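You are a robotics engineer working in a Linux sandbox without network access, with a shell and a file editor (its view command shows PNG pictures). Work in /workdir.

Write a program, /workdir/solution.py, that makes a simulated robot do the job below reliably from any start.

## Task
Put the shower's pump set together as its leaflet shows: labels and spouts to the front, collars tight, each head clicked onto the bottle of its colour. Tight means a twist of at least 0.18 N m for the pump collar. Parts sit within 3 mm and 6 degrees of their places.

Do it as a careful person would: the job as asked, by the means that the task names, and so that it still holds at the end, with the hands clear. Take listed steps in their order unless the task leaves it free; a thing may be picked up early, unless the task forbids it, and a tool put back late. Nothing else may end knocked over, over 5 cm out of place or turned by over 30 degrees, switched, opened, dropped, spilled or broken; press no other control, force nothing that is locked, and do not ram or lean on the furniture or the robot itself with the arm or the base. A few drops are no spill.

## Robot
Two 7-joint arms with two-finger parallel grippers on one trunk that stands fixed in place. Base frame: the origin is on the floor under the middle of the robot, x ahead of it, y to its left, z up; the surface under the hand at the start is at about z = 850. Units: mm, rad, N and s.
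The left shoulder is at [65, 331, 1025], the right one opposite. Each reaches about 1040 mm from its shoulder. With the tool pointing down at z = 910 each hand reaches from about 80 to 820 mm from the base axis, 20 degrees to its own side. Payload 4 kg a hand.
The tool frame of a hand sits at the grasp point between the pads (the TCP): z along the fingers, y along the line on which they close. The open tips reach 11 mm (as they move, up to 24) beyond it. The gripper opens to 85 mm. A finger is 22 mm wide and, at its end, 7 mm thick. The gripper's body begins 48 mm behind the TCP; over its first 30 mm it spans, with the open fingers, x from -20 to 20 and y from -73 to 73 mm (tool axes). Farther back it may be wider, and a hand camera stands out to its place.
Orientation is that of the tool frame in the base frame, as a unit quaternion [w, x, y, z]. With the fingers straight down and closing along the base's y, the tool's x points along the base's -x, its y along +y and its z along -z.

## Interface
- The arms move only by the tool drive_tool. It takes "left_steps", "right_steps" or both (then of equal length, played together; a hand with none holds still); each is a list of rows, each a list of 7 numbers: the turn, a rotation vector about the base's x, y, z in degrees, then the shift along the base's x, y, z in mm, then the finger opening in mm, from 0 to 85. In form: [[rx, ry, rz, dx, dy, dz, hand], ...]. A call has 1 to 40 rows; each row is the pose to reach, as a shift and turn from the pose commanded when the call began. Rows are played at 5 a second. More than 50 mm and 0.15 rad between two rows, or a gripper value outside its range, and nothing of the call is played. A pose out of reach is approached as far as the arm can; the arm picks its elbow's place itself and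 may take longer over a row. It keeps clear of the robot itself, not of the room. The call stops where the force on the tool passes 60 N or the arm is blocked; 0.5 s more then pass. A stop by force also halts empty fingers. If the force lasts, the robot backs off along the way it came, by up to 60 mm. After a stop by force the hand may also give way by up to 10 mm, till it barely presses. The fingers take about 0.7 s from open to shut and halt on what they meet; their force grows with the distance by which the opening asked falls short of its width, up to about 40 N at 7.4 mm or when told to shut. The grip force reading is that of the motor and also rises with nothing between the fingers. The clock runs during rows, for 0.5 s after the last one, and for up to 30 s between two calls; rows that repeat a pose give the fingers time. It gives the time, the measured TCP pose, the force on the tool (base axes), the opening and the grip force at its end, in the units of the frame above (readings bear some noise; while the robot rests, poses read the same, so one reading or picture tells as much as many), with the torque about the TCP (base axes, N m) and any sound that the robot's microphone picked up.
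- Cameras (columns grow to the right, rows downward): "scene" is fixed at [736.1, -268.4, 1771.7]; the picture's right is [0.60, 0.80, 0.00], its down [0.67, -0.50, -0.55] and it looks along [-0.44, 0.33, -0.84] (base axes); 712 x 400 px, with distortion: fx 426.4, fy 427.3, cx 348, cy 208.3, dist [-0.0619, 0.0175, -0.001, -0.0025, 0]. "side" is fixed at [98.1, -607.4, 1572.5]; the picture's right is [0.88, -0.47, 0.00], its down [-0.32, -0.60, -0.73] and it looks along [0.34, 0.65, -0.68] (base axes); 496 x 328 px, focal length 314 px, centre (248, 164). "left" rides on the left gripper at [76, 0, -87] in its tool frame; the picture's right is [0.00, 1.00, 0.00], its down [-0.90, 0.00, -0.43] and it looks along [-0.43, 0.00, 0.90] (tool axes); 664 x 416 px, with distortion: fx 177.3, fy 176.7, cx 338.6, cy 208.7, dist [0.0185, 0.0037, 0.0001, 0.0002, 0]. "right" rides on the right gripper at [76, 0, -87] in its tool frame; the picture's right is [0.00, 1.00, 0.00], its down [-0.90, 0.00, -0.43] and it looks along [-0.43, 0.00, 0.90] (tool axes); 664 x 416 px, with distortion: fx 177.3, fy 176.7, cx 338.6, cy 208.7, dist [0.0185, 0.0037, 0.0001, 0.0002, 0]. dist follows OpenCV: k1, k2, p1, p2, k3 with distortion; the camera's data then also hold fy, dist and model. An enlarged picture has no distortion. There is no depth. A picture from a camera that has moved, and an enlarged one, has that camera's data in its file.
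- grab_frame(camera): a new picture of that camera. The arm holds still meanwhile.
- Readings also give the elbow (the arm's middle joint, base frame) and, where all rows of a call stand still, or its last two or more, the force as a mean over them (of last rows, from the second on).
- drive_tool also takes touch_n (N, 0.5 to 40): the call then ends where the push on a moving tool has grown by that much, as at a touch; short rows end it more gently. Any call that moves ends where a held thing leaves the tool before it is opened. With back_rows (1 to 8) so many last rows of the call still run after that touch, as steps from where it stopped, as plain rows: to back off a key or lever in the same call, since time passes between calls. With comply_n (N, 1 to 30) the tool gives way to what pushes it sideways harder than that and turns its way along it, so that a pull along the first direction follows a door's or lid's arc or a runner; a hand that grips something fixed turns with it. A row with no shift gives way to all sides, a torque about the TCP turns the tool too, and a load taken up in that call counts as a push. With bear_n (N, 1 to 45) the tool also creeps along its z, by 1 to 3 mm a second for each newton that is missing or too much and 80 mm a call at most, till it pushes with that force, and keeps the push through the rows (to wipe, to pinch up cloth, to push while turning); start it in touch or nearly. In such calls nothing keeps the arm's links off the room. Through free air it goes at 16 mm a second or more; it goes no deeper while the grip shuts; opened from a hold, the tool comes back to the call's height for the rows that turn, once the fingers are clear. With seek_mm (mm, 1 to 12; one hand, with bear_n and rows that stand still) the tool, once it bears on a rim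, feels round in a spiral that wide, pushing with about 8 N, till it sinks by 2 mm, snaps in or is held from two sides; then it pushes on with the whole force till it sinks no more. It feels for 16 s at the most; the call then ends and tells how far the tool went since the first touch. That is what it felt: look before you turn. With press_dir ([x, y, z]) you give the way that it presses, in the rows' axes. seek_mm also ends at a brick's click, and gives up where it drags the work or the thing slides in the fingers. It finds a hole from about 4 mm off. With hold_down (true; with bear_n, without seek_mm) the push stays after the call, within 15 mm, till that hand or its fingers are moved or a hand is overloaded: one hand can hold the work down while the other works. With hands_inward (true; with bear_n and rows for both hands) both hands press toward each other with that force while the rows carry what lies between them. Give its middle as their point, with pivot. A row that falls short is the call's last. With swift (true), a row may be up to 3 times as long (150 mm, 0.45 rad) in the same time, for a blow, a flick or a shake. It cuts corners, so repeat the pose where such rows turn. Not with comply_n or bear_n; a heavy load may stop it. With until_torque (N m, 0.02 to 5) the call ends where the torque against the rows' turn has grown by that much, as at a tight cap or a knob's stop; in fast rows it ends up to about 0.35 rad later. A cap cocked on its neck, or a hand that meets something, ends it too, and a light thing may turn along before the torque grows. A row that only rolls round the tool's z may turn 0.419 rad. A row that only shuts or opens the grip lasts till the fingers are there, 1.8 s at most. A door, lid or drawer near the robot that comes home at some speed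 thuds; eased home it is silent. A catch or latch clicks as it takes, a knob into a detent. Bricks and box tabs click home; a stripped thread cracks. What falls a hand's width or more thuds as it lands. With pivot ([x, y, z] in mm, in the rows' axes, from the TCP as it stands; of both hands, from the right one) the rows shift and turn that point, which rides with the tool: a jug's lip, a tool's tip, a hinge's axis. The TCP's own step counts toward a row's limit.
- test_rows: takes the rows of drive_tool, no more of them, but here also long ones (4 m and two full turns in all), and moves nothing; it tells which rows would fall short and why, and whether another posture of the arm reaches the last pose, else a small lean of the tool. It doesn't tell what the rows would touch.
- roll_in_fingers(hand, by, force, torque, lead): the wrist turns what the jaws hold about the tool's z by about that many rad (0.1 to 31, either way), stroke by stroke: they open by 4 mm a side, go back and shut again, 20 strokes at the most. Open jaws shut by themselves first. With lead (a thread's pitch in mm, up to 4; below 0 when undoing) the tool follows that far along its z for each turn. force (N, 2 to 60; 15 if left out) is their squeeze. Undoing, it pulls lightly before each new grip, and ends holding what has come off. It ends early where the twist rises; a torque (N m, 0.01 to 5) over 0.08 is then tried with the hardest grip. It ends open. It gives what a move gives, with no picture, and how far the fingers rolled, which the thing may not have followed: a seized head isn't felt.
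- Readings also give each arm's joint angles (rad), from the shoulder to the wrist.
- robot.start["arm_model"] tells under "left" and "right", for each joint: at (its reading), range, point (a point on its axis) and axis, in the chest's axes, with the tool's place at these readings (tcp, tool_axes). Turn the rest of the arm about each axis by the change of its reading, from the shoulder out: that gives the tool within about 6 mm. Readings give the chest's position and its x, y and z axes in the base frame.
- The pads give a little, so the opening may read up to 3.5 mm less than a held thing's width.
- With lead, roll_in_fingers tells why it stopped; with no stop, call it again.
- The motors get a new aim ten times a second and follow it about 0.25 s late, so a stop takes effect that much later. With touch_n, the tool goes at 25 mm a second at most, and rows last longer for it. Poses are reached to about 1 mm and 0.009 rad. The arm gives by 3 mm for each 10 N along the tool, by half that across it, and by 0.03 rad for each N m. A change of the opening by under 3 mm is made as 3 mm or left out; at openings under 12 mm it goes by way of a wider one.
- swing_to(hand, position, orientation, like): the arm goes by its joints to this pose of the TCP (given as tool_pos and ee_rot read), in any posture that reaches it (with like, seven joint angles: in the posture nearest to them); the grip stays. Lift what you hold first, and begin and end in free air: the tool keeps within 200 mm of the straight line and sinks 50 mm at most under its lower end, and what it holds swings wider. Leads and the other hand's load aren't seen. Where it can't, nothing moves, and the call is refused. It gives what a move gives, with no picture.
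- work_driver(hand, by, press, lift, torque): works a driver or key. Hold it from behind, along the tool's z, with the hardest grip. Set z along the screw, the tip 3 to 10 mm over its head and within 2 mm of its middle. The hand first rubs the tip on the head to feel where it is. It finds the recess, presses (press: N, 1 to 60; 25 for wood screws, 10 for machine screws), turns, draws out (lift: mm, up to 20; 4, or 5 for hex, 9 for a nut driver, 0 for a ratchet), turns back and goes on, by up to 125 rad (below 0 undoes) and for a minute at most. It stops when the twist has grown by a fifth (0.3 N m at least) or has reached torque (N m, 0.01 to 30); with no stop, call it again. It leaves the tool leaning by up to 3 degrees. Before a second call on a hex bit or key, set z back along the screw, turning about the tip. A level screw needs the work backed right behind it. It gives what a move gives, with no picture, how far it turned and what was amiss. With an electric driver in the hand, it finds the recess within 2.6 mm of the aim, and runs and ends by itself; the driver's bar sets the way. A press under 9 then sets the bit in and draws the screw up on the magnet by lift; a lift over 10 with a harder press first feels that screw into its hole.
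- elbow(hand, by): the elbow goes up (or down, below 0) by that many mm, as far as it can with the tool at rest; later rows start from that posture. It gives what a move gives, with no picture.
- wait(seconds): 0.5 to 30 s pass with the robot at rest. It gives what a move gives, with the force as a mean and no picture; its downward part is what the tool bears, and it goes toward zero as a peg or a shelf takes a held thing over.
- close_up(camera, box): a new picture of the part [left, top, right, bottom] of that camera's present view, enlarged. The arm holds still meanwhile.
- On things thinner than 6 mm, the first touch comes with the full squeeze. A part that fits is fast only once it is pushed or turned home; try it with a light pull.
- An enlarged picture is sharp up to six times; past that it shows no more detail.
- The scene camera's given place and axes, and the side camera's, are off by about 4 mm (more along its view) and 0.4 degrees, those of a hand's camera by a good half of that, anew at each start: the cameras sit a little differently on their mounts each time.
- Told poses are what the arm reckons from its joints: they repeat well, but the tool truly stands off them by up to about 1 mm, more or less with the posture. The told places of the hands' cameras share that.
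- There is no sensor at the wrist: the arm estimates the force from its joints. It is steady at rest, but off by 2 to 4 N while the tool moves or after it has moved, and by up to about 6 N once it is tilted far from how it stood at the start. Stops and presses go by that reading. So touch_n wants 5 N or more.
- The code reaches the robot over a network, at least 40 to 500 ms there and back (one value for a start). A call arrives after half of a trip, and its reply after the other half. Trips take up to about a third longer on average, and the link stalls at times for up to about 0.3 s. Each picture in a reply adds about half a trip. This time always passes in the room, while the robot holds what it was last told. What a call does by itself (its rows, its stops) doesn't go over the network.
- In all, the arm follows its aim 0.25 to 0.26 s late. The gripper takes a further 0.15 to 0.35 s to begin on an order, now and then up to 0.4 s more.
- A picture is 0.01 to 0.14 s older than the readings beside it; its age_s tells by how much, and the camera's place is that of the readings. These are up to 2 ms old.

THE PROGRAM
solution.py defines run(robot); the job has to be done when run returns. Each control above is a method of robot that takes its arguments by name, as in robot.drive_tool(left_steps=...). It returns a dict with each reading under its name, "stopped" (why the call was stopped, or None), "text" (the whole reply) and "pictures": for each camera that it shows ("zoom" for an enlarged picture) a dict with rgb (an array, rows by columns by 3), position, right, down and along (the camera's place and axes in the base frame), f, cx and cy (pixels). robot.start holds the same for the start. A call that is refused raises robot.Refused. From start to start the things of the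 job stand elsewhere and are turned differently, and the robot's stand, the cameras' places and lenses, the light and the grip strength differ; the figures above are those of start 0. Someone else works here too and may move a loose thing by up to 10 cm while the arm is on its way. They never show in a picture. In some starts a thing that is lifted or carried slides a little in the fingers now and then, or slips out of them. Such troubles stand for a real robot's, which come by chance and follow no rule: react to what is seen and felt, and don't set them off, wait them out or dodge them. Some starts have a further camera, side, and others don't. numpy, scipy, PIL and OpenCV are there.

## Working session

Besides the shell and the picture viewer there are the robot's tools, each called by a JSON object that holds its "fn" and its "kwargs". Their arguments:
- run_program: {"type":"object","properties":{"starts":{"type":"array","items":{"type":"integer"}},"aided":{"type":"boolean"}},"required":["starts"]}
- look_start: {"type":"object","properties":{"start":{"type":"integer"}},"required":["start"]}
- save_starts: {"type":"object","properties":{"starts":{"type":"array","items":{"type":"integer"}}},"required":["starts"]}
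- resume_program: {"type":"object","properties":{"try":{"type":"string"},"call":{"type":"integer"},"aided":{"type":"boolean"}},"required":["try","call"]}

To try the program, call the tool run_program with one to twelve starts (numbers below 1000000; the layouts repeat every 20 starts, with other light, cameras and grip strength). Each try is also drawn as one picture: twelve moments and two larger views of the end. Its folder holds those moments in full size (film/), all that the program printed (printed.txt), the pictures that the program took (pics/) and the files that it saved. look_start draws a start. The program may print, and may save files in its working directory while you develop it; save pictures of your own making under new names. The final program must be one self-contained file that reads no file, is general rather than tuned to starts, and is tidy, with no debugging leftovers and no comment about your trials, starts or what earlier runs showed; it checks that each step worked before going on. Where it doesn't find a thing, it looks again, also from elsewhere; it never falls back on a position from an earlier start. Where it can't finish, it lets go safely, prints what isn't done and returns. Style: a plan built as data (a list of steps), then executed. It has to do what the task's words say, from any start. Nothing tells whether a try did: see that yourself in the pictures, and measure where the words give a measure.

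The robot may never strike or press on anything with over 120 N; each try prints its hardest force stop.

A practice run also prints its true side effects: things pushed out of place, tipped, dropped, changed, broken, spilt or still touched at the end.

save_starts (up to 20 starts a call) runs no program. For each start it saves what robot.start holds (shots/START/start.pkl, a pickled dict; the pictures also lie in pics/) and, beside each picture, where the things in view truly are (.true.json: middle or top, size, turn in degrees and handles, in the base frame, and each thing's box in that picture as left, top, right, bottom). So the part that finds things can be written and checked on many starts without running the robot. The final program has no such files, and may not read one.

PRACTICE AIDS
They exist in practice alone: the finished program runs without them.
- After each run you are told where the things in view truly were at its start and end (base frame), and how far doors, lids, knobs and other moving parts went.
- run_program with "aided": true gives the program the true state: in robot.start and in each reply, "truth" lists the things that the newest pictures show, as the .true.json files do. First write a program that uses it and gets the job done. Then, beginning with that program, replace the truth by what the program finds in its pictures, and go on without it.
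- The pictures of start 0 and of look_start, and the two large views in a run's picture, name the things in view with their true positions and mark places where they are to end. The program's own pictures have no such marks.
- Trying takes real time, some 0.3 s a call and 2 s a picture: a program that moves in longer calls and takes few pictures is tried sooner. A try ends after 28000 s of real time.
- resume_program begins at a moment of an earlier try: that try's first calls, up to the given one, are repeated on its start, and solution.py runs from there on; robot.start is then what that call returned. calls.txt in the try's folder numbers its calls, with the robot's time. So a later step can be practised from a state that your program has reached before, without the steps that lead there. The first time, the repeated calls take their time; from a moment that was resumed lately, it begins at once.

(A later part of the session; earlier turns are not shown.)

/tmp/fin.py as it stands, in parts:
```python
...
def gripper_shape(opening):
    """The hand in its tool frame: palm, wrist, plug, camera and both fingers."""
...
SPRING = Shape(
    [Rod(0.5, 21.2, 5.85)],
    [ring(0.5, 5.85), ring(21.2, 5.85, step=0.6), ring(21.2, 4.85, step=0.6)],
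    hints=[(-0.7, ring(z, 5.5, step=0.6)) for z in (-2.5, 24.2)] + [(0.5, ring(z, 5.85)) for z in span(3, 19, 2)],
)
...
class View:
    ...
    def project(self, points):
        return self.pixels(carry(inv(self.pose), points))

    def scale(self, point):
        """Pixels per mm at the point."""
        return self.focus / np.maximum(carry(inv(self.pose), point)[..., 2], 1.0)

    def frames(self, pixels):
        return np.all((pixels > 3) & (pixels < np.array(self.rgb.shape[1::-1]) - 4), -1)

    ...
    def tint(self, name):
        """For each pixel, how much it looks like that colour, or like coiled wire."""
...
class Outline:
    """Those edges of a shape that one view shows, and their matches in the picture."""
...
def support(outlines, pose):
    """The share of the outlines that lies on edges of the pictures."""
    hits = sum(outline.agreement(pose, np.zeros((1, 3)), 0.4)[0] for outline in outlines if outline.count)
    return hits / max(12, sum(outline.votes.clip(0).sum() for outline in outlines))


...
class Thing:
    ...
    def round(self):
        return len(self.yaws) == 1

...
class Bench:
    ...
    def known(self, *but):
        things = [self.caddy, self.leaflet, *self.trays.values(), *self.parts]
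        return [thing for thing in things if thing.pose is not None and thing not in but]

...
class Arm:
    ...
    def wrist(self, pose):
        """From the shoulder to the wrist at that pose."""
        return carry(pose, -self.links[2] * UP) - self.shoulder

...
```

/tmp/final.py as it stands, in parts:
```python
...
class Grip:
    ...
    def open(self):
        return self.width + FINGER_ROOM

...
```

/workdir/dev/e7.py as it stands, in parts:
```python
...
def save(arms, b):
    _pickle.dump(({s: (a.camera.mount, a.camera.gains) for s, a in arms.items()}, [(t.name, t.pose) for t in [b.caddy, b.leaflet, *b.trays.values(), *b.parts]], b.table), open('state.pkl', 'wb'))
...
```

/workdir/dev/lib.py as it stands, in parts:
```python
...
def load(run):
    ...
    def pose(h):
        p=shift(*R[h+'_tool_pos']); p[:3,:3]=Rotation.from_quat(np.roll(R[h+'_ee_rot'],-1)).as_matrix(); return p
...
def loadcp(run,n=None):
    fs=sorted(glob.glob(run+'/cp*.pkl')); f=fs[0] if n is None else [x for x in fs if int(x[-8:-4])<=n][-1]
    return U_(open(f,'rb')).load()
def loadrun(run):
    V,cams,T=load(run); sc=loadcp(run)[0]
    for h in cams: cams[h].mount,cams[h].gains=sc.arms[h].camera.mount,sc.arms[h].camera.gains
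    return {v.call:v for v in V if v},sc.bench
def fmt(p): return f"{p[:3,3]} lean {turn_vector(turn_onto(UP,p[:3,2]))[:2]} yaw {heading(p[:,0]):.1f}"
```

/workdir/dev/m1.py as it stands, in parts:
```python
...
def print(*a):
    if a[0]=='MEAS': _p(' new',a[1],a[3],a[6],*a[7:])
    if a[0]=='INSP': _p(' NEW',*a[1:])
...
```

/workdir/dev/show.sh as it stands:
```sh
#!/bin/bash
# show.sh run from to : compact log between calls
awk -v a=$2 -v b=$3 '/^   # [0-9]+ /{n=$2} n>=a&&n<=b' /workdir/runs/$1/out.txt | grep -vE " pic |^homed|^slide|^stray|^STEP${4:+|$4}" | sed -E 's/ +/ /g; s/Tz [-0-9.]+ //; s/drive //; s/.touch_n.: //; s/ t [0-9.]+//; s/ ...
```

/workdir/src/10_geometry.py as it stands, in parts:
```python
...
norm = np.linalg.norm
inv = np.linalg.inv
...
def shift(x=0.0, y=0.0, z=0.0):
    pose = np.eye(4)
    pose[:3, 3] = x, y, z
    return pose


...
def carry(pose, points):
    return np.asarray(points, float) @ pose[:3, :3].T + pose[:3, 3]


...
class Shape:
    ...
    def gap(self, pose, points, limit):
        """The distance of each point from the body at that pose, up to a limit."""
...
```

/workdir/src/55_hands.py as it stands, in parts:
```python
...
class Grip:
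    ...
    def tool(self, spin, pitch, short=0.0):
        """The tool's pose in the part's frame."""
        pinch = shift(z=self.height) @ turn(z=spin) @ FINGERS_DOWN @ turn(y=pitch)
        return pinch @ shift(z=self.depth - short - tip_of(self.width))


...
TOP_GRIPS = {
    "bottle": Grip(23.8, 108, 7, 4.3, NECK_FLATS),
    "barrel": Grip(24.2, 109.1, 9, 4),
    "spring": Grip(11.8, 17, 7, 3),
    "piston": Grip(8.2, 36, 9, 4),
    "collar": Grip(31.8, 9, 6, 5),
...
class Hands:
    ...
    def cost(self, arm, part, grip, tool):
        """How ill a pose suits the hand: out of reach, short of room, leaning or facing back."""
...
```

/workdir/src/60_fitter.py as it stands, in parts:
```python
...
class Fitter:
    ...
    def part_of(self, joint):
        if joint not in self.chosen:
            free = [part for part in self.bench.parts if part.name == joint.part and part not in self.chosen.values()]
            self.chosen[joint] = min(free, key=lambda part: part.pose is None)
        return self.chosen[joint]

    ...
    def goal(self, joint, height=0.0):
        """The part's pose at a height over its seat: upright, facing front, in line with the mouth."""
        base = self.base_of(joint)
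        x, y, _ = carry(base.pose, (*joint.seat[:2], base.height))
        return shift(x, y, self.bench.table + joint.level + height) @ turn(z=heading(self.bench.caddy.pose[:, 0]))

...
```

```bash
cd /workdir && cat mont.py; cat > dev/g1.py <<'E'
from lib import *
run='/workdir/runs/039_start66'
V,B=loadrun(run)
P=shift(368.4,-221.7,849.4)
ims=[]
for k,v in V.items():
    if (36<=k<=46 or 240<=k<=251) and v.frames(v.project(carry(P,[(0,0,10)]))).all():
        c=v.project(carry(P,[(0,0,10)]))[0]; s=220; kk=s/70; M=np.array([[kk,0,s/2-kk*c[0]],[0,kk,s/2-kk*c[1]]])
        ims.append(Image.fromarray(cv2.warpAffine(v.rgb,M,(s,s),flags=cv2.INTER_CUBIC)))
        ims.append(Image.fromarray(cv2.warpAffine(np.uint8(255*v.tint('wire')),M,(s,s))).convert('RGB'))
        print(k,round(float(v.scale(P[:3,3])),2),round(support([Outline(v,SPRING,P)],P),2))
W=6; im=Image.new('RGB',(W*220,220*((len(ims)+W-1)//W)))
for i,x in enumerate(ims): im.paste(x,(i%W*220,i//W*220))
im.save('/workdir/v/a.png')
E
rm -f v/*.png; cd dev && python g1.py
```

```text
import sys
from PIL import Image, ImageDraw
def mont(files,out,cols=2,rot=False,scale=1.0,label=True):
    ims=[Image.open(f).convert('RGB') if isinstance(f,str) else f for f in files]
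    if rot: ims=[i.rotate(180) for i in ims]
    ims=[i.resize((int(i.width*scale),int(i.height*scale)),Image.LANCZOS) for i in ims]
    w=max(i.width for i in ims);h=max(i.height for i in ims)
    o=Image.new('RGB',(w*cols,h*((len(ims)+cols-1)//cols)))
    for k,i in enumerate(ims):
        if label and isinstance(files[k],str): ImageDraw.Draw(i).text((2,2),'/'.join(files[k].split('/')[-3:]),fill=(255,0,255))
        o.paste(i,(w*(k%cols),h*(k//cols)))
    o.save(out)
if __name__=='__main__':
    mont(sys.argv[5:],sys.argv[1],int(sys.argv[2]),sys.argv[3]=='1',float(sys.argv[4]))
37 2.03 0.5
41 1.93 0.41
243 1.65 0.42
247 1.73 0.4
```

View /workdir/v/a.png

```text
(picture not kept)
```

```bash
cd /workdir && dev/show.sh 039_start79 366 470 | grep -v "^ # 4[3-6][0-9] [lr] \[" | head -90
```

```text
 # 366 r [364.3, -285.4, 965.9] F [-0.5, -0.5, 0.0] op 42.1 0.1  
 # 367 r {8} [364.5, -285.2, 921.1] F [-0.1, -0.8, -0.4] op 42.1 0.2  
PICK collar [ 364.07 -285.39 855.19] lean [ 0.03 -0.05] yaw -1.9 moved [-0.3 -0.3 0.01] 0.96
 # 369 r {8} [364.1, -285.5, 880.8] F [-0.3, 0.6, 0.4] op 42.1 0.0  
 # 370 r [364.1, -285.5, 880.9] F [-0.3, 0.5, 0.4] op 32.0 23.2  
 # 371 r [364.2, -285.3, 926.8] F [-0.3, 0.3, -1.3] op 32.0 23.2  
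 # 372 r [364.2, -284.6, 1064.4] F [-0.5, 0.2, -0.3] op 32.0 23.2  
 # 373 r [333.8, -15.1, 1063.9] F [0.8, 0.3, -0.2] op 27.1 0.0  heard: thud |  9 : the held thing left the tool
 # 374 r [333.8, -15.1, 1063.8] F [0.8, -0.2, 0.0] op 27.1 0.1  
Could not yet insert the collar of the green bottle: the right arm was stopped:  9 : the held thing left the tool
 # 375 r [333.8, -15.2, 1070.7] F [0.7, -0.7, -0.4] op 27.1 0.0  
 # 376 r [343.6, 96.7, 1087.1] F [0.6, -0.3, 0.6] op 85.1 0.0  
 # 379 r [247.4, -15.6, 1070.5] F [0.6, 0.0, 0.3] op 85.1 0.1  
 # 380 r [246.7, -15.7, 1058.9] F [0.4, -1.0, 0.5] op 85.1 0.0  
 # 383 r [247.7, -15.8, 1070.1] F [-0.4, -0.3, -0.3] op 85.1 0.1  
 # 384 r [344.2, -128.4, 1086.7] F [-0.2, 0.1, -0.5] op 85.1 0.1  
 # 387 r [290.1, -197.0, 1087.0] F [0.7, -1.1, -0.2] op 85.1 0.1  
 # 390 r [193.9, -309.0, 1070.6] F [0.0, 0.6, 0.1] op 85.1 0.0  
 # 391 r [194.2, -308.8, 1058.4] F [0.1, -0.4, -0.2] op 85.1 0.0  
 # 394 r [193.6, -308.9, 1070.5] F [0.6, -0.4, -0.7] op 85.1 0.1  
 # 395 r [290.4, -422.0, 1087.2] F [0.7, -0.2, -0.3] op 85.1 0.0  
FOUND collar [297.7 -80.87 850.38] lean [-0.09 -0.05] yaw 0.0
grasp right 6.0 9 [ 0. 0. 25.99] lean [-0. 0.] yaw 0.0
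 # 398 r [298.1, -79.9, 1062.9] F [1.4, 0.1, 0.1] op 41.6 0.0  
 # 399 r [297.4, -81.0, 961.6] F [0.0, -0.8, 0.6] op 41.6 0.0  
 # 400 r {8} [297.7, -80.8, 916.1] F [0.1, -0.2, 1.1] op 41.6 0.0  
PICK collar [298.47 -82.77 850.37] lean [-0.1 -0.02] yaw -4.4 moved [ 0.77 -1.89 -0. ] 0.49
 # 402 r {8} [298.5, -82.6, 876.1] F [-0.6, 0.1, 0.8] op 41.6 0.1  
 # 403 r [298.6, -82.5, 876.4] F [-0.2, 0.0, 0.9] op 31.5 19.2  
 # 404 r [299.0, -82.8, 921.6] F [-0.4, -0.2, 1.0] op 31.5 19.4  
 # 405 r [298.3, -82.1, 1064.8] F [0.4, -0.3, -0.2] op 31.5 18.8  
 # 406 r [323.3, 84.5, 1064.0] F [-0.4, 0.3, 0.7] op 31.5 19.0  
MEAS collar hold [ 1.3 0.2 -5.58] [-0.08 -6.23 0. ] base [ 0.14 -0.04 0.25] off [-1.4 1.65 -0.28] [0.48 0.67 0.83 0.74]
 # 409 r [320.5, 82.8, 1058.9] F [0.4, 0.0, 0.6] op 31.5 19.1  
 # 410 r {8} [320.8, 83.1, 1038.5] F [-0.7, 0.3, 2.3] op 31.5 19.5  
MEAS collar hold [ 0.26 -0.21 -0.43] [-0.05 -0.53 0. ] base [-0.2 -0.09 0.16] off [-1.33 1.68 -0.71] [0.55 0.69 0.89 0.66]
 # 413 r [320.7, 83.3, 1038.2] F [-0.5, 0.3, 4.3] op 31.5 19.2  
 # 414 r [320.3, 82.9, 1037.7] F [-0.1, -0.4, 7.1] op 31.5 19.3  
 # 415 r {6} [321.2, 83.2, 1028.4] F [0.6, 1.3, 3.8] op 30.8 17.0   8 : touch
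DOWN collar [ 0.9 0.15 29.96]
 # 416 r {6} [321.4, 83.3, 1027.6] F [1.1, 1.1, 3.6] op 30.8 16.5   6 : touch
DOWN collar [ 1.28 0.4 29.19]
 # 417 r {8} [319.1, 82.3, 1036.5] F [0.1, -0.1, -0.5] op 30.8 17.1  
MEAS collar hold [-0.46 0.05 -2.16] [ 0.11 -11.63 -0.01] base [-4.86 -1.07 0.16] off [-1.73 0.87 0.58] [0.56 0.38 0.82 0.67]
 # 420 r [313.2, 81.3, 1034.4] F [0.0, -0.2, 2.7] op 30.8 17.3  
 # 421 r [312.8, 81.4, 1034.1] F [-0.8, -0.2, 3.6] op 30.8 16.8  
 # 422 r [314.8, 82.3, 1033.7] F [-0.3, 0.5, 5.3] op 30.8 16.9  
 # 423 r [314.0, 81.2, 1034.0] F [0.1, 0.5, 4.3] op 30.8 17.4  
 # 424 r [314.1, 81.7, 1033.8] F [0.5, 0.3, 5.4] op 30.8 17.2  
 # 425 r [314.8, 80.8, 1032.2] F [-0.2, 0.2, 0.5] op 30.8 17.5  
 # 426 r [314.6, 81.0, 1031.3] F [-0.3, 0.4, 0.6] op 30.8 16.8  
 # 427 r {6} [316.0, 81.5, 1007.0] F [0.5, 0.3, 0.7] op 30.8 17.3   21 : touch
DOWN collar [ 1.4 -0.11 11.21]
 # 428 r {6} [315.0, 82.4, 1007.3] F [0.6, -0.1, 0.6] op 30.8 17.0   4 : touch
DOWN collar [ 0.48 0.76 11.53]
 # 429 r {8} [314.4, 81.2, 1034.5] F [-0.2, -0.4, 0.2] op 30.8 17.1  
MEAS collar hold [ 0.15 0.03 -0.25] [-0.03 0.18 0. ] base [ 3.53 2.66 -0.02] off [ 0.88 0.16 -0.21] [0.62 0.39 0.35 0.62]
 # 437 r {6} [319.2, 84.5, 1007.0] F [0.4, 0.0, 1.0] op 30.8 17.2   20 : touch
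DOWN collar [ 1.31 0.3 11.53]
 # 438 r {6} [319.1, 84.5, 1007.0] F [1.8, -0.3, 0.7] op 30.8 16.6   4 : touch
DOWN collar [ 1.11 0.11 11.5 ]
 # 439 r {8} [318.0, 84.0, 1034.1] F [0.0, 0.2, -0.1] op 30.8 17.0  
MEAS collar hold [-0.09 -0.05 0.05] [ 0.06 -0.06 0. ] base [ 2.33 0.63 -0.04] off [-1.53 1.17 0.23] [0.6 0.45 0.5 0.66]
 # 444 r {6} [320.0, 85.2, 1007.1] F [0.0, 0.6, 0.7] op 30.8 17.1   20 : touch
DOWN collar [-0.41 0.16 11.52]
 # 445 r {6} [319.9, 85.5, 1007.1] F [-0.5, 0.3, -0.3] op 30.8 16.8   5 : touch
DOWN collar [-0.45 0.54 11.54]
 # 446 r {8} [319.6, 84.6, 1034.5] F [-0.3, 0.8, -0.3] op 30.8 16.7  
MEAS collar hold [-0.04 0.05 0.05] [ 0.03 -0.06 0. ] base [ 0.25 0.35 -0.05] off [-1.63 1.13 0.34] [0.62 0.43 0.52 0.67]
 # 454 r {6} [321.0, 86.2, 1033.8] F [0.3, -0.5, 2.1] op 30.8 16.9   4 : touch
DOWN collar [ 0.43 0.8 38.19]
 # 455 r {6} [320.7, 86.5, 1033.8] F [-0.3, 0.1, 2.2] op 30.8 17.3   5 : touch
DOWN collar [ 0.2 1.12 38.2 ]
 # 456 r {8} [320.2, 85.4, 1034.0] F [-0.1, 0.1, 0.6] op 30.8 16.8  
MEAS collar hold [ 0.01 -0.03 -0.24] [0.06 0.95 0. ] base [-0.19 -0.07 -0.02] off [-1.52 1.22 0.22] [0.6 0.46 0.57 0.65]
 # 462 r {6} [320.7, 85.1, 1034.0] F [0.7, 0.0, 1.5] op 30.8 17.2   5 : touch
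DOWN collar [ 0.17 -0.4 38.56]
 # 463 r {6} [320.7, 85.2, 1034.0] F [0.3, 0.7, 2.1] op 30.8 16.6   5 : touch
DOWN collar [ 0.13 -0.3 38.55]
Could not yet insert the collar of the green bottle: the collar did not go in.
MEAS collar hold [0.1 0.05 0.16] [-0. -1.26 -0. ] base [ 0.77 -0.19 0.05] off [-2.34 1.49 0.59] [0.6 0.38 0.74 0.72]
 # 470 r {8} [323.0, 83.2, 1033.8] F [-0.3, 0.3, 0.6] op 30.8 17.4  
```

```bash
cd /workdir && rm -f v/*.png && python mont.py v/a.png 1 0 0.8 runs/039_start79/d0401_*.jpg runs/039_start79/d0408_*.jpg runs/039_start79/d0419_*.jpg
```

```text
(no output)
```

View /workdir/v/a.png

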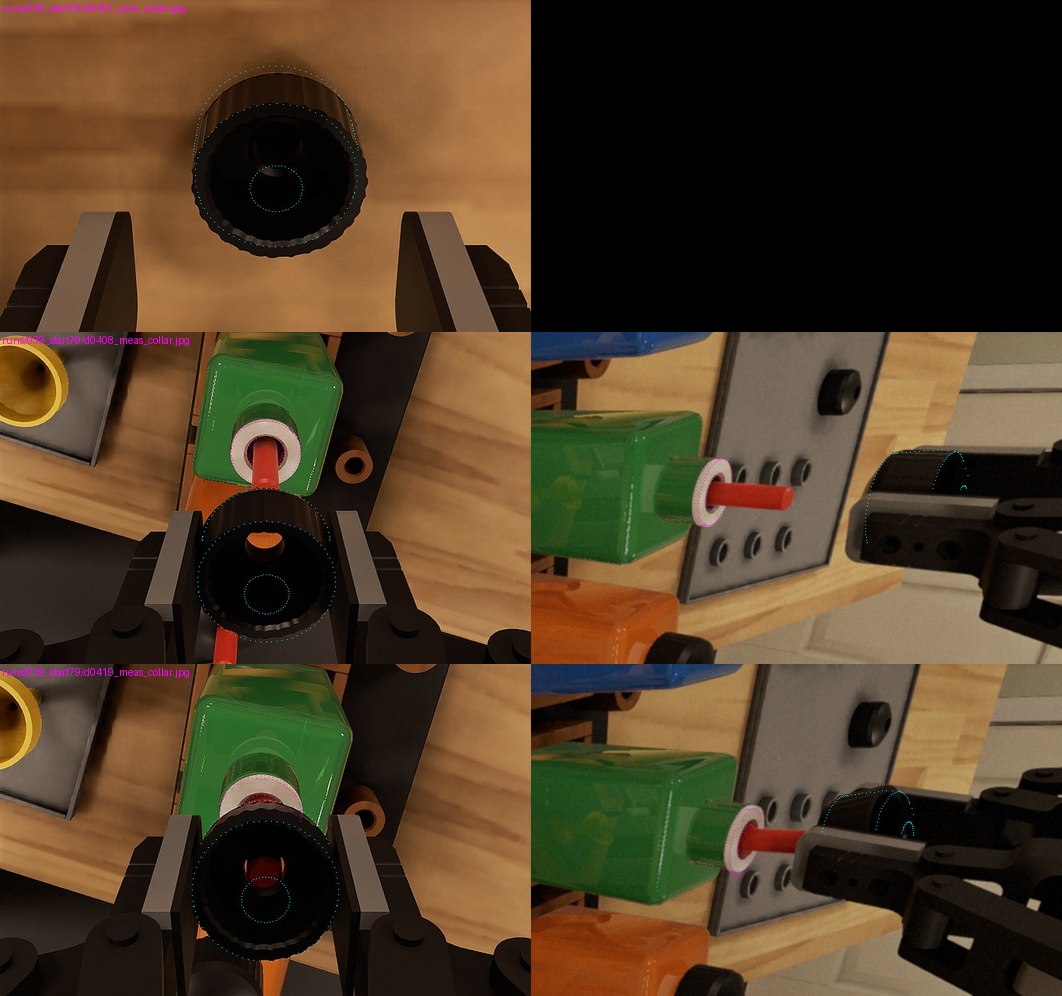

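```bash
cd /workdir && cat dev/sab.py; cat build.sh; for r in 039_start61 039_start47; do echo $r; grep -E "left the tool|FOUND|^sweep|^grasp.* -3.5|^Could" runs/$r/out.txt | sed -E 's/ +/ /g; s/Could not yet insert the//' | cut -c1-130 | head -16; done
```

```text
# dev: forced drops
import json as _js
_DROPS = _js.load(open('/workdir/dev/drops.json'))
_take = Hands.take
def _sab_take(self, part, goal):
    _take(self, part, goal)
    load = self.load
    if not (load.by_top and _DROPS.get(part.name)) or (getattr(part, 'dropped', 0) and lean_of(part.home) > 99): return
    frac, lean, high = _DROPS[part.name].pop(0); arm = load.arm
    xy = part.home[:2, 3] * (1 - frac) + goal[:2, 3] * frac
    for l in range(lean, 0, -10):
        pose = tool_pose((max(xy[0], self.bench.caddy.pose[0, 3] - 40), xy[1], self.bench.table + high), -90 * arm.sign, (-arm.sign * l, 0, 0))
        if arm.reaches(pose) and arm.reaches(shift(z=60) @ pose): break
    arm.climb(self.bench.top() + HEADROOM, load.hold[:3, 3])
    arm.travel(pose, arm.aim[2, 3])
    arm.set_grip(load.grip.open + 15)
    raise Trouble(f"FORCED DROP lean {l}")
Hands.take = _sab_take
_bore = Fitter.inspect_bore
def _sab_bore(self, joint):
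    _bore(self, joint)
    if _DROPS.pop('bore', 0):
        for j in [j for j in self.chosen if j.part == 'barrel' and j is not joint.base]:
            k = Joint('spring', j, joint.seat, joint.mouth, joint.release); self.chosen[k] = new_spring()
            with contextlib.suppress(Trouble): _bore(self, k)
            del self.chosen[k]
Fitter.inspect_bore = _sab_bore
_fetch = Fitter.fetch
def _sab_fetch(self, joint):
    _fetch(self, joint)
    if _DROPS.get('caddy') == str(joint):
        del _DROPS['caddy']
        for t in [self.bench.caddy, *self.seated]: t.pose = shift(25, -30) @ t.pose
Fitter.fetch = _sab_fetch
_lower, _goal = Fitter.lower, Fitter.goal
def _sab_lower(self, joint):
    yaw = _DROPS.get('yaw', {}).get(joint.part, 0)
    Fitter.goal = lambda s, j, h=0.0: _goal(s, j, h) @ turn(z=yaw)
    try: _lower(self, joint)
    finally: Fitter.goal = _goal
Fitter.lower = _sab_lower
#!/bin/bash
cd /workdir; cat src/*.py $1 dev/rec.py > solution.py && python -c "import solution"
039_start61
 # 114 drive l {'touch_n': 8} t 257.2 [394.4, -3.8, 1077.8] F [-1.7, 1.9, -0.2] Tz -0.07 op 19.1 0.2 j7 -1.03 stopped in row 11 (l
 blue bottle: the left hand has lost what it held.
 # 217 drive r t 456.9 [363.0, 30.2, 1046.0] F [1.7, 0.6, 1.2] Tz -0.03 op 14.0 0.1 j7 -0.96 heard: thud | stopped in row 7 (right
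 spring of the green bottle: the right arm was stopped: stopped in row 7 (right hand): the held thing left the tool; the commanded
FOUND spring [338.16 -16.71 871.77] lean [61.41 22.66] yaw 20.7
sweep [345.58 -0.16 891.77] lean [-0. 0.] yaw 0.0 [ 0. -35.] [real 493 cpu 72]
 spring of the green bottle: the spring had to be pushed clear first.
FOUND spring [ 310.24 -274.91 857.64] lean [-4.62 24.38] yaw -14.3
 spring of the green bottle: the spring is no longer where it was.
FOUND spring [356.77 -65.44 856.5 ] lean [58.72 68.21] yaw -40.7
sweep [342.2 -82.77 875.77] lean [-0. -0.] yaw 15.0 [19.32 5.18] [real 597 cpu 100]
 spring of the green bottle: the spring had to be pushed clear first.
FOUND spring [363.86 -56.18 856.5 ] lean [52.89 72.82] yaw -36.0
grasp right 45.7 -3.5 [-16.8 -9.7 -3.5] lean [ 45. -77.94] yaw 93.4
 spring of the green bottle: the right hand met something on its way.
FOUND spring [363.15 -57.84 856.47] lean [50.75 70.94] yaw 5.3
039_start47
 # 227 drive r t 412.5 [301.8, -130.1, 1044.5] F [-1.4, 1.2, -1.1] Tz -0.06 op 13.9 0.1 j7 -0.653 heard: thud | stopped in row 4 (
 spring of the green bottle: the right arm was stopped: stopped in row 4 (right hand): the held thing left the tool; the commanded
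FOUND spring [ 245.76 -191.31 860.64] lean [ 11.66 -83. ] yaw 38.2
sweep [ 212.8 -179.94 884.3 ] lean [-0. 0.] yaw -30.0 [ 47.63 -27.5 ] [real 465 cpu 64]
 spring of the green bottle: the spring had to be pushed clear first.
FOUND spring [352.52 109.9 869.21] lean [ 35.22 -18.02] yaw 2.2
 # 310 drive l t 581.1 [326.1, 71.3, 1013.1] F [-0.4, 0.8, -1.0] Tz 0.11 op 18.3 0.5 j7 -0.85 stopped in row 4 (left hand): the he
 spring of the green bottle: the left arm was stopped: stopped in row 4 (left hand): the held thing left the tool; the commanded p
FOUND spring [354.05 111.74 868.7 ] lean [ 30.29 -14.68] yaw 4.2
 # 374 drive l {'touch_n': 8} t 701.5 [331.8, 78.5, 982.3] F [-1.2, 0.5, 3.1] Tz 0.13 op 23.6 0.1 j7 -0.925 stopped in row 2 (left
 spring of the green bottle: the left hand has lost what it held.
FOUND spring [ 258.13 -217.97 860.69] lean [ 25.04 -82.43] yaw 6.9
sweep [ 269.76 -208.42 884.3 ] lean [-0. -0.] yaw 30.0 [-17.32 -10. ] [real 873 cpu 204]
 spring of the green bottle: the spring had to be pushed clear first.
FOUND spring [ 226.91 -234.25 860.59] lean [-42.67 75.64] yaw -57.0
grasp right 40.3 -3.5 [-19.02 -3.82 -3.5 ] lean [ 17.74 -88.23] yaw 74.8
```

```bash
cd /workdir && for r in runs/0[1-3]*; do [ -f $r/out.txt ] && grep -E "^   # .*left the tool" $r/out.txt | sed -E "s/ +/ /g; s/F \[.*op/op/; s/j7.*//" | cut -c1-80 | sed "s|^|${r#runs/}|" | head -3; done; sed -n 1,255p src/10_geometry.py | grep -E "^def |^class |    def " 
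```

```text
019_start2 # 152 drive l t 273.6 [286.6, -1.6, 1153.8] opped in row 5 (left hand): the hel
024_start2 # 160 drive l t 296.1 [356.8, 15.0, 1133.3] opped in row 8 (left hand): the hel
024_start2 # 520 drive r t 1176.7 [446.1, -288.5, 926.7] opped in row 6 (right hand): the 
024_start2 # 538 drive r t 1215.2 [435.0, -305.7, 927.1] opped in row 5 (right hand): the 
027_start36 # 294 drive r t 487.3 [277.5, -218.4, 971.5] opped in row 5 (right hand): the h
034_start28 # 211 drive r t 523.3 [512.2, -76.1, 919.4] opped in row 2 (right hand): the he
035_start34 # 84 drive l t 163.0 [532.1, 375.4, 1025.2] opped in row 6 (left hand): the hel
035_start34 # 106 drive l t 223.8 [503.7, 223.4, 1132.4] opped in row 5 (left hand): the he
035_start34 # 507 drive r t 1148.0 [470.2, -221.0, 1063.9] opped in row 6 (right hand): the
038_start41 # 384 drive r t 787.4 [363.9, -299.8, 926.0] opped in row 6 (right hand): the h
038_start41 # 507 drive l t 1090.3 [272.0, 359.4, 1007.6] opped in row 5 (left hand): the h
038_start74 # 173 drive l t 340.6 [451.1, 196.9, 1132.2] opped in row 6 (left hand): the he
039_start47 # 227 drive r t 412.5 [301.8, -130.1, 1044.5] opped in row 4 (right hand): the 
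039_start47 # 310 drive l t 581.1 [326.1, 71.3, 1013.1] opped in row 4 (left hand): the hel
039_start47 # 374 drive l {'touch_n': 8} t 701.5 [331.8, 78.5, 982.3] opped in row 2 (left 
039_start61 # 114 drive l {'touch_n': 8} t 257.2 [394.4, -3.8, 1077.8] opped in row 11 (lef
039_start61 # 217 drive r t 456.9 [363.0, 30.2, 1046.0] opped in row 7 (right hand): the he
039_start79 # 373 drive r t 697.1 [333.8, -15.1, 1063.9] opped in row 9 (right hand): the h
def unit(v):
def wrap(angle):
def heading(v):
def angle_between(a, b):
def shift(x=0.0, y=0.0, z=0.0):
def turn(x=0.0, y=0.0, z=0.0):
def turn_vector(pose):
def turn_onto(a, b):
def carry(pose, points):
def lean_of(pose):
def span(low, high, step):
def around(limit, step):
def grid(*axes):
def line(a, b, r0=0.0, r1=0.0, step=1.2):
def flanks(a, b, r0, r1, step=1.2):
def ring(z, r, x=0.0, y=0.0, step=1.2):
def polygon(corners, step=3.0):
def rectangle(x, y, z, half_x, half_y, step=3.0):
class Rod:
    def __init__(self, a, b, r0, r1=None):
    def distance(self, points):
    def outline(self):
    def surface(self):
class Block:
    def __init__(self, low, high, radius=0.0):
    def distance(self, points):
    def outline(self):
    def surface(self):
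class Placed:
    def __init__(self, solid, pose):
    def distance(self, points):
    def surface(self):
class Shape:
    def __init__(self, solids, edges=(), outlined=True, tolerance=0.3, hints=()):
    def surface(self):
    def corners(self):
    def distance(self, points):
    def gap(self, pose, points, limit):
    def footprint(self, pose):
    def hides(self, pose, points, eye, margin=-0.12):
    def contour(self, pose, eye):
```

```bash
cd /workdir && cp -r src old/src_h && python - <<'E'
import json,glob
f=sorted(glob.glob('shots/*/pics/*scene*.true.json'))[0]
d=json.load(open(f))
print(type(d), list(d)[:5] if isinstance(d,dict) else len(d))
L=d if isinstance(d,list) else d.get('things')
for t in L:
    if any(k in json.dumps(t) for k in ('spring','collar')): print(json.dumps(t)[:330])
E
sed -n '/^class Shape/,$p' src/10_geometry.py; sed -n '/^def around/,/^def line/p' src/10_geometry.py; cat final.py
```

```text
<class 'dict'> ['time_s', 'things']
{"name": "pump spring", "centre": [404.0, -328.0, 866.0], "size": [12.0, 12.0, 22.0], "yaw": 162.0, "tilt": 0, "foot_top_z": [855.0, 877.0], "box": [224, 351, 231, 359]}
{"name": "pump spring", "centre": [261.0, -326.0, 866.0], "size": [12.0, 12.0, 22.0], "yaw": -31.0, "tilt": 0, "foot_top_z": [855.0, 877.0], "box": [194, 298, 202, 306]}
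{"name": "pump spring", "centre": [295.0, -106.0, 866.0], "size": [12.0, 12.0, 22.0], "yaw": 29.0, "tilt": 0, "foot_top_z": [855.0, 877.0], "box": [286, 256, 292, 264]}
{"name": "pump collar", "centre": [364.0, -120.0, 865.0], "size": [32.0, 32.0, 21.0], "yaw": -90.0, "tilt": 0, "foot_top_z": [855.0, 876.0], "box": [293, 278, 308, 293]}
class Shape:
    """A rigid body: its solids, the edges that show in pictures, and how true to size those are.

    Hints are pairs of a vote and an edge that is too vague to fit, or that must not show.
    """

    def __init__(self, solids, edges=(), outlined=True, tolerance=0.3, hints=()):
        self.solids, self.tolerance = solids, tolerance
        edges = [*edges, *(edge for solid in solids if outlined for edge in solid.outline())]
        voted = [*((1.0, edge) for edge in edges), *hints]
        self.edges = np.vstack([edge for _, edge in voted])
        self.votes = np.concatenate([np.full(len(edge), vote) for vote, edge in voted])
        self.skin = self.surface()
        self.middle = (self.skin.min(0) + self.skin.max(0)) / 2
        self.half = self.skin.max(0) - self.middle
        self.reach = norm(self.skin - self.middle, axis=1).max()

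    def surface(self):
        points = np.vstack([solid.surface() for solid in self.solids])
        return points[self.distance(points) > -0.1]

    def corners(self):
        """For each solid, the points that span it."""
        return [points[ConvexHull(points).vertices] for points in (solid.surface() for solid in self.solids)]

    def distance(self, points):
        return np.min([solid.distance(points) for solid in self.solids], 0)

    def gap(self, pose, points, limit):
        """The distance of each point from the body at that pose, up to a limit."""
        local = carry(inv(pose), points)
        near = np.all(abs(local - self.middle) < self.half + limit, -1)
        gaps = np.full(near.shape, float(limit))
        if near.any():
            gaps[near] = np.minimum(self.distance(local[near]), limit)
        return gaps

    def footprint(self, pose):
        """Seen from above at that pose: points within the body, and points just round it."""
        skin = carry(pose, self.skin)
        axes = [span(low - 8, high + 8, max(2.5, self.reach / 12)) for low, high in zip(skin.min(0), skin.max(0))]
        columns = grid(*axes).reshape(-1, len(axes[2]), 3)
        gaps = self.gap(pose, columns, 9)
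        points, gaps = columns[np.arange(len(gaps)), gaps.argmin(1)], gaps.min(1)
        return points[gaps < 0], points[(gaps > 2) & (gaps < 7)]

    def hides(self, pose, points, eye, margin=-0.12):
        """Which points the body hides from the eye."""
        rays = unit(eye - points)
        to_middle = carry(pose, self.middle) - points
        nearest = np.sum(to_middle * rays, 1)
        tested = (norm(to_middle - rays * nearest[:, None], axis=1) < self.reach + 1) & (nearest > -self.reach)
        steps = np.arange(0, 2 * self.reach, min(2.5, max(1.0, self.reach / 30)))
        along = np.maximum(nearest[tested] - self.reach, 0.6)[:, None] + steps
        along = np.minimum(along, norm(eye - points[tested], axis=1)[:, None] - 25)
        marched = points[tested, None] + rays[tested, None] * along[..., None]
        tested[tested] = (self.gap(pose, marched, 3.0) < margin).any(1)
        return tested

    def contour(self, pose, eye):
        """Points and tangents of all edges as seen from the eye, and which of them exist."""
        points, tangents = carry(pose, self.edges[:, :3]), self.edges[:, 3:6] @ pose[:3, :3].T
        radius, slope = self.edges[:, 6:7], self.edges[:, 7:8]
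        along = np.sum((eye - points) * tangents, 1, keepdims=True)
        across = eye - points - along * tangents
        cosine = (abs(radius) + slope * along) / (norm(across, axis=1, keepdims=True) + 1e-9)
        sine = np.sign(radius) * np.sqrt(np.maximum(1 - cosine**2, 0))
        outward = cosine * unit(across) + sine * np.cross(tangents, unit(across))
        return points + abs(radius) * outward, tangents + slope * outward, abs(cosine[:, 0]) < 0.97


def around(limit, step):
    """Zero and the steps to either side of it, the smallest first."""
    return sorted(step * np.arange(-(limit // step), limit // step + 1), key=abs)


def grid(*axes):
    return np.stack(np.meshgrid(*axes, indexing="ij"), -1).reshape(-1, len(axes)).astype(float)


# An edge is a table of samples: point, tangent, radius, slope. Where the radius
# is not zero, the point lies on the axis of a round body and the edge is that
# body's outline as the camera sees it.


def line(a, b, r0=0.0, r1=0.0, step=1.2):
import glob, re, subprocess, sys
parts = []
for f in sorted(glob.glob('/workdir/src/*.py')):
    out = []
    for l in open(f).read().strip('\n').split('\n'):
        m = re.match(r'(\s*).*  # DEV: (.*)$', l)
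        if m: out.append(m[1] + m[2])
        elif not l.endswith('# DEV'): out.append(l)
    parts.append('\n'.join(out))
text = '\n\n\n'.join(parts) + '\n'
open(sys.argv[1] if len(sys.argv) > 1 else '/workdir/solution.py', 'w').write(text)
for n, l in enumerate(text.split('\n'), 1):
    if len(l) > 120 or 'DEV' in l: print(n, len(l), l)
print(text.count('\n'), 'lines')
```

```bash
cd /workdir && cat ed.py && dev/show.sh 039_start57 492 520 | head -40; grep -h "^grasp" runs/03[3-9]_*/out.txt | awk '{print int($3/4)*4}' | sort -n | uniq -c
```

```text
def ed(path,*pairs):
    path='/workdir/'+path; s=open(path).read()
    for p in pairs:
        if len(p)==2:
            assert s.count(p[0])==1,(s.count(p[0]),p[0]); s=s.replace(*p)
        else:
            a=s.index(p[0]); b=s.index(p[1],a+1) if p[1] else len(s); s=s[:a]+p[2]+s[b:]
    open(path,'w').write(s)
 # 492 r [565.1, -112.8, 963.8] F [-0.4, 0.3, 1.0] op 32.0 0.0  
 # 493 r {8} [565.1, -111.9, 919.1] F [0.0, 0.6, 1.2] op 32.0 0.0  
PICK blue head [ 557.6 -108.01 854.8 ] lean [-0.01 -0.01] yaw -104.9 moved [-0.11 0.1 0.02] 0.91
 # 495 r {8} [564.7, -111.8, 884.5] F [-0.6, 0.0, 3.7] op 31.7 0.0   9 : touch
 # 496 r {8} [564.9, -111.7, 884.4] F [-1.5, -0.5, 3.6] op 31.7 0.0   4 : touch
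 # 497 r [565.0, -112.1, 1071.7] F [-0.3, 0.1, 0.8] op 32.0 0.0  
Could not yet insert the blue head of the blue bottle: the right hand met something on its way.
 # 498 r [529.5, -47.5, 1087.3] F [0.7, 0.4, 0.3] op 84.8 0.0  
 # 501 r [455.8, -106.7, 1068.5] F [1.6, 1.4, 0.4] op 84.8 0.0  
 # 502 r [455.8, -106.2, 1062.6] F [1.0, 1.9, 0.7] op 84.8 0.0  
 # 505 r [456.1, -106.3, 1069.9] F [0.1, 2.4, 0.8] op 84.8 0.1  
 # 506 r [554.6, -219.1, 1090.3] F [0.8, 0.9, 1.6] op 84.8 0.0  
FOUND blue head [ 557.65 -108.29 854.6 ] lean [0. 0.06] yaw -104.9
grasp right 42.6 10 [ 2.41 9.01 26.16] lean [-28.98 7.76] yaw 75.0
 # 509 r [565.8, -112.2, 1071.5] F [-1.4, 0.7, 0.9] op 32.3 0.1  
 # 510 r [565.7, -113.1, 965.6] F [-1.2, 0.7, 1.3] op 32.3 0.2  
 # 511 r {8} [565.4, -113.1, 920.9] F [0.4, 1.7, 1.4] op 32.3 0.1  
PICK blue head [ 557.1 -107.96 854.63] lean [0.02 0.06] yaw -104.9 moved [-0.55 0.33 0.03] 0.92
 # 513 r {8} [565.8, -112.7, 884.0] F [-1.2, -0.6, 5.8] op 32.3 0.2  
 # 514 r {8} [565.8, -112.7, 884.0] F [-1.1, -0.6, 5.6] op 32.3 0.3  
 # 515 r [566.5, -110.8, 885.1] F [1.5, 1.8, 8.2] op 22.1 35.6  
 # 516 r [565.2, -112.8, 925.8] F [0.0, 0.0, 2.2] op 22.1 35.6  
 # 517 r [560.8, -115.3, 1077.6] F [0.2, 1.5, 1.8] op 21.4 35.6  
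 # 518 r [526.6, 52.9, 1076.9] F [0.4, 1.5, 1.2] op 21.4 36.2  
 # 519 r [495.8, 201.2, 1076.5] F [1.5, 1.2, 0.5] op 21.4 35.3  
    358 0
    224 4
     79 8
     19 12
      7 16
      1 28
      2 36
      3 40
      3 44
      2 64
```

```bash
cd /workdir/dev && cat > g2.py <<'E'
from lib import *
sc,ft,plan=loadcp('/workdir/runs/039_start57',492)
print(plan[0]); j=plan[0].joint; part=ft.part_of(j); goal=ft.goal(j,j.release); H=ft.hands
print(fmt(goal),fmt(part.pose),fmt(sc.bench.caddy.pose))
g=TOP_GRIPS['head']
for side in ('right','left'):
  arm=sc.arms[side]
  for pitch in (0,15,-15,30,-30):
    print(side,pitch,[(s,int(min(99,H.cost(arm,part,g,part.pose@g.tool(s,pitch)))),int(min(99,H.cost(arm,part,g,goal@g.tool(s,pitch))))) for s in g.spins[::2]+(120,)])
  t=goal@g.tool(90,0); print(norm(arm.wrist(t)),norm(arm.wrist(shift(z=45)@t)),sum(arm.links[:2]))
E
python g2.py
```

```text
insert the blue head of the blue bottle
[ 505.58  198.26 1003.9 ] lean [0. 0.] yaw 92.0 [ 557.71 -108.11  854.78] lean [-0.02 -0.01] yaw -105.0 [532.26 123.09 849.7 ] lean [0.21 0.08] yaw 92.0
right 0 [(-120, 39, 99), (-90, 99, 99), (-60, 99, 99), (75, 38, 99), (105, 37, 99), (120, 37, 99)]
right 15 [(-120, 40, 99), (-90, 99, 99), (-60, 99, 1), (75, 38, 99), (105, 37, 99), (120, 13, 99)]
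right -15 [(-120, 39, 99), (-90, 39, 99), (-60, 99, 99), (75, 38, 99), (105, 38, 99), (120, 39, 99)]
right 30 [(-120, 40, 99), (-90, 99, 2), (-60, 99, 2), (75, 39, 99), (105, 38, 99), (120, 39, 99)]
right -30 [(-120, 40, 99), (-90, 40, 99), (-60, 99, 99), (75, 39, 3), (105, 99, 3), (120, 99, 99)]
760.3696190924246 780.102674168595 735.3204138598109
left 0 [(-120, 99, 0), (-90, 99, 0), (-60, 38, 0), (75, 38, 99), (105, 37, 99), (120, 37, 1)]
left 15 [(-120, 99, 1), (-90, 99, 1), (-60, 99, 1), (75, 38, 99), (105, 37, 99), (120, 13, 99)]
left -15 [(-120, 99, 1), (-90, 99, 1), (-60, 14, 1), (75, 99, 99), (105, 99, 99), (120, 99, 2)]
left 30 [(-120, 99, 2), (-90, 99, 2), (-60, 99, 2), (75, 39, 99), (105, 38, 99), (120, 39, 99)]
left -30 [(-120, 99, 99), (-90, 40, 99), (-60, 40, 99), (75, 99, 99), (105, 99, 3), (120, 99, 3)]
561.0131592924247 587.4810434557727 735.2172131970021
```

```bash
cd /workdir/dev && cat >> g2.py <<'E'
B=sc.bench; tool=part.pose@g.tool(90,0); P=carry(tool,gripper_shape(g.open).skin)
for t in B.known(part):
    d=t.shape.gap(t.pose,P,6).min()
    if d<6: print(t.name,fmt(t.pose),d)
print(carry(inv(B.trays['right'].pose),[p.home[:3,3] for p in B.kits['right']]).round()[:,:2].tolist())
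E
python g2.py | tail -3; grep fixture ../runs/039_start57/out.txt;  grep -h "fixture tray" ../runs/03[3-9]*/out.txt | awk '{print $(NF-1)}' | sort -n | head -12 | tr '\n' ' '
```

```text
561.0131592924247 587.4810434557727 735.2172131970021
tray [ 450.06 -207.96  849.7 ] lean [0. 0.] yaw 0.0 -0.9319804585989071
[[96.0, -48.0], [95.0, 20.0], [108.0, 100.0], [26.0, 94.0], [13.0, 23.0], [13.0, -42.0], [-7.0, -106.0], [-116.0, -80.0], [131.0, -132.0], [41.0, -90.0], [-83.0, -44.0], [-78.0, 118.0]]
fixture caddy [532.94 123.7  850.  ] lean [0. 0.] yaw 92.0 0.75 1
fixture tray [451.48 389.18 849.7 ] lean [0. 0.] yaw -0.2 0.65 1
fixture tray [ 450.06 -207.96  849.7 ] lean [0. 0.] yaw 0.0 0.66 1
fixture leaflet [618.68  89.57 849.7 ] lean [0. 0.] yaw -0.2 0.86 1
0.5 0.52 0.52 0.54 0.54 0.55 0.56 0.56 0.58 0.58 0.58 0.6 
```

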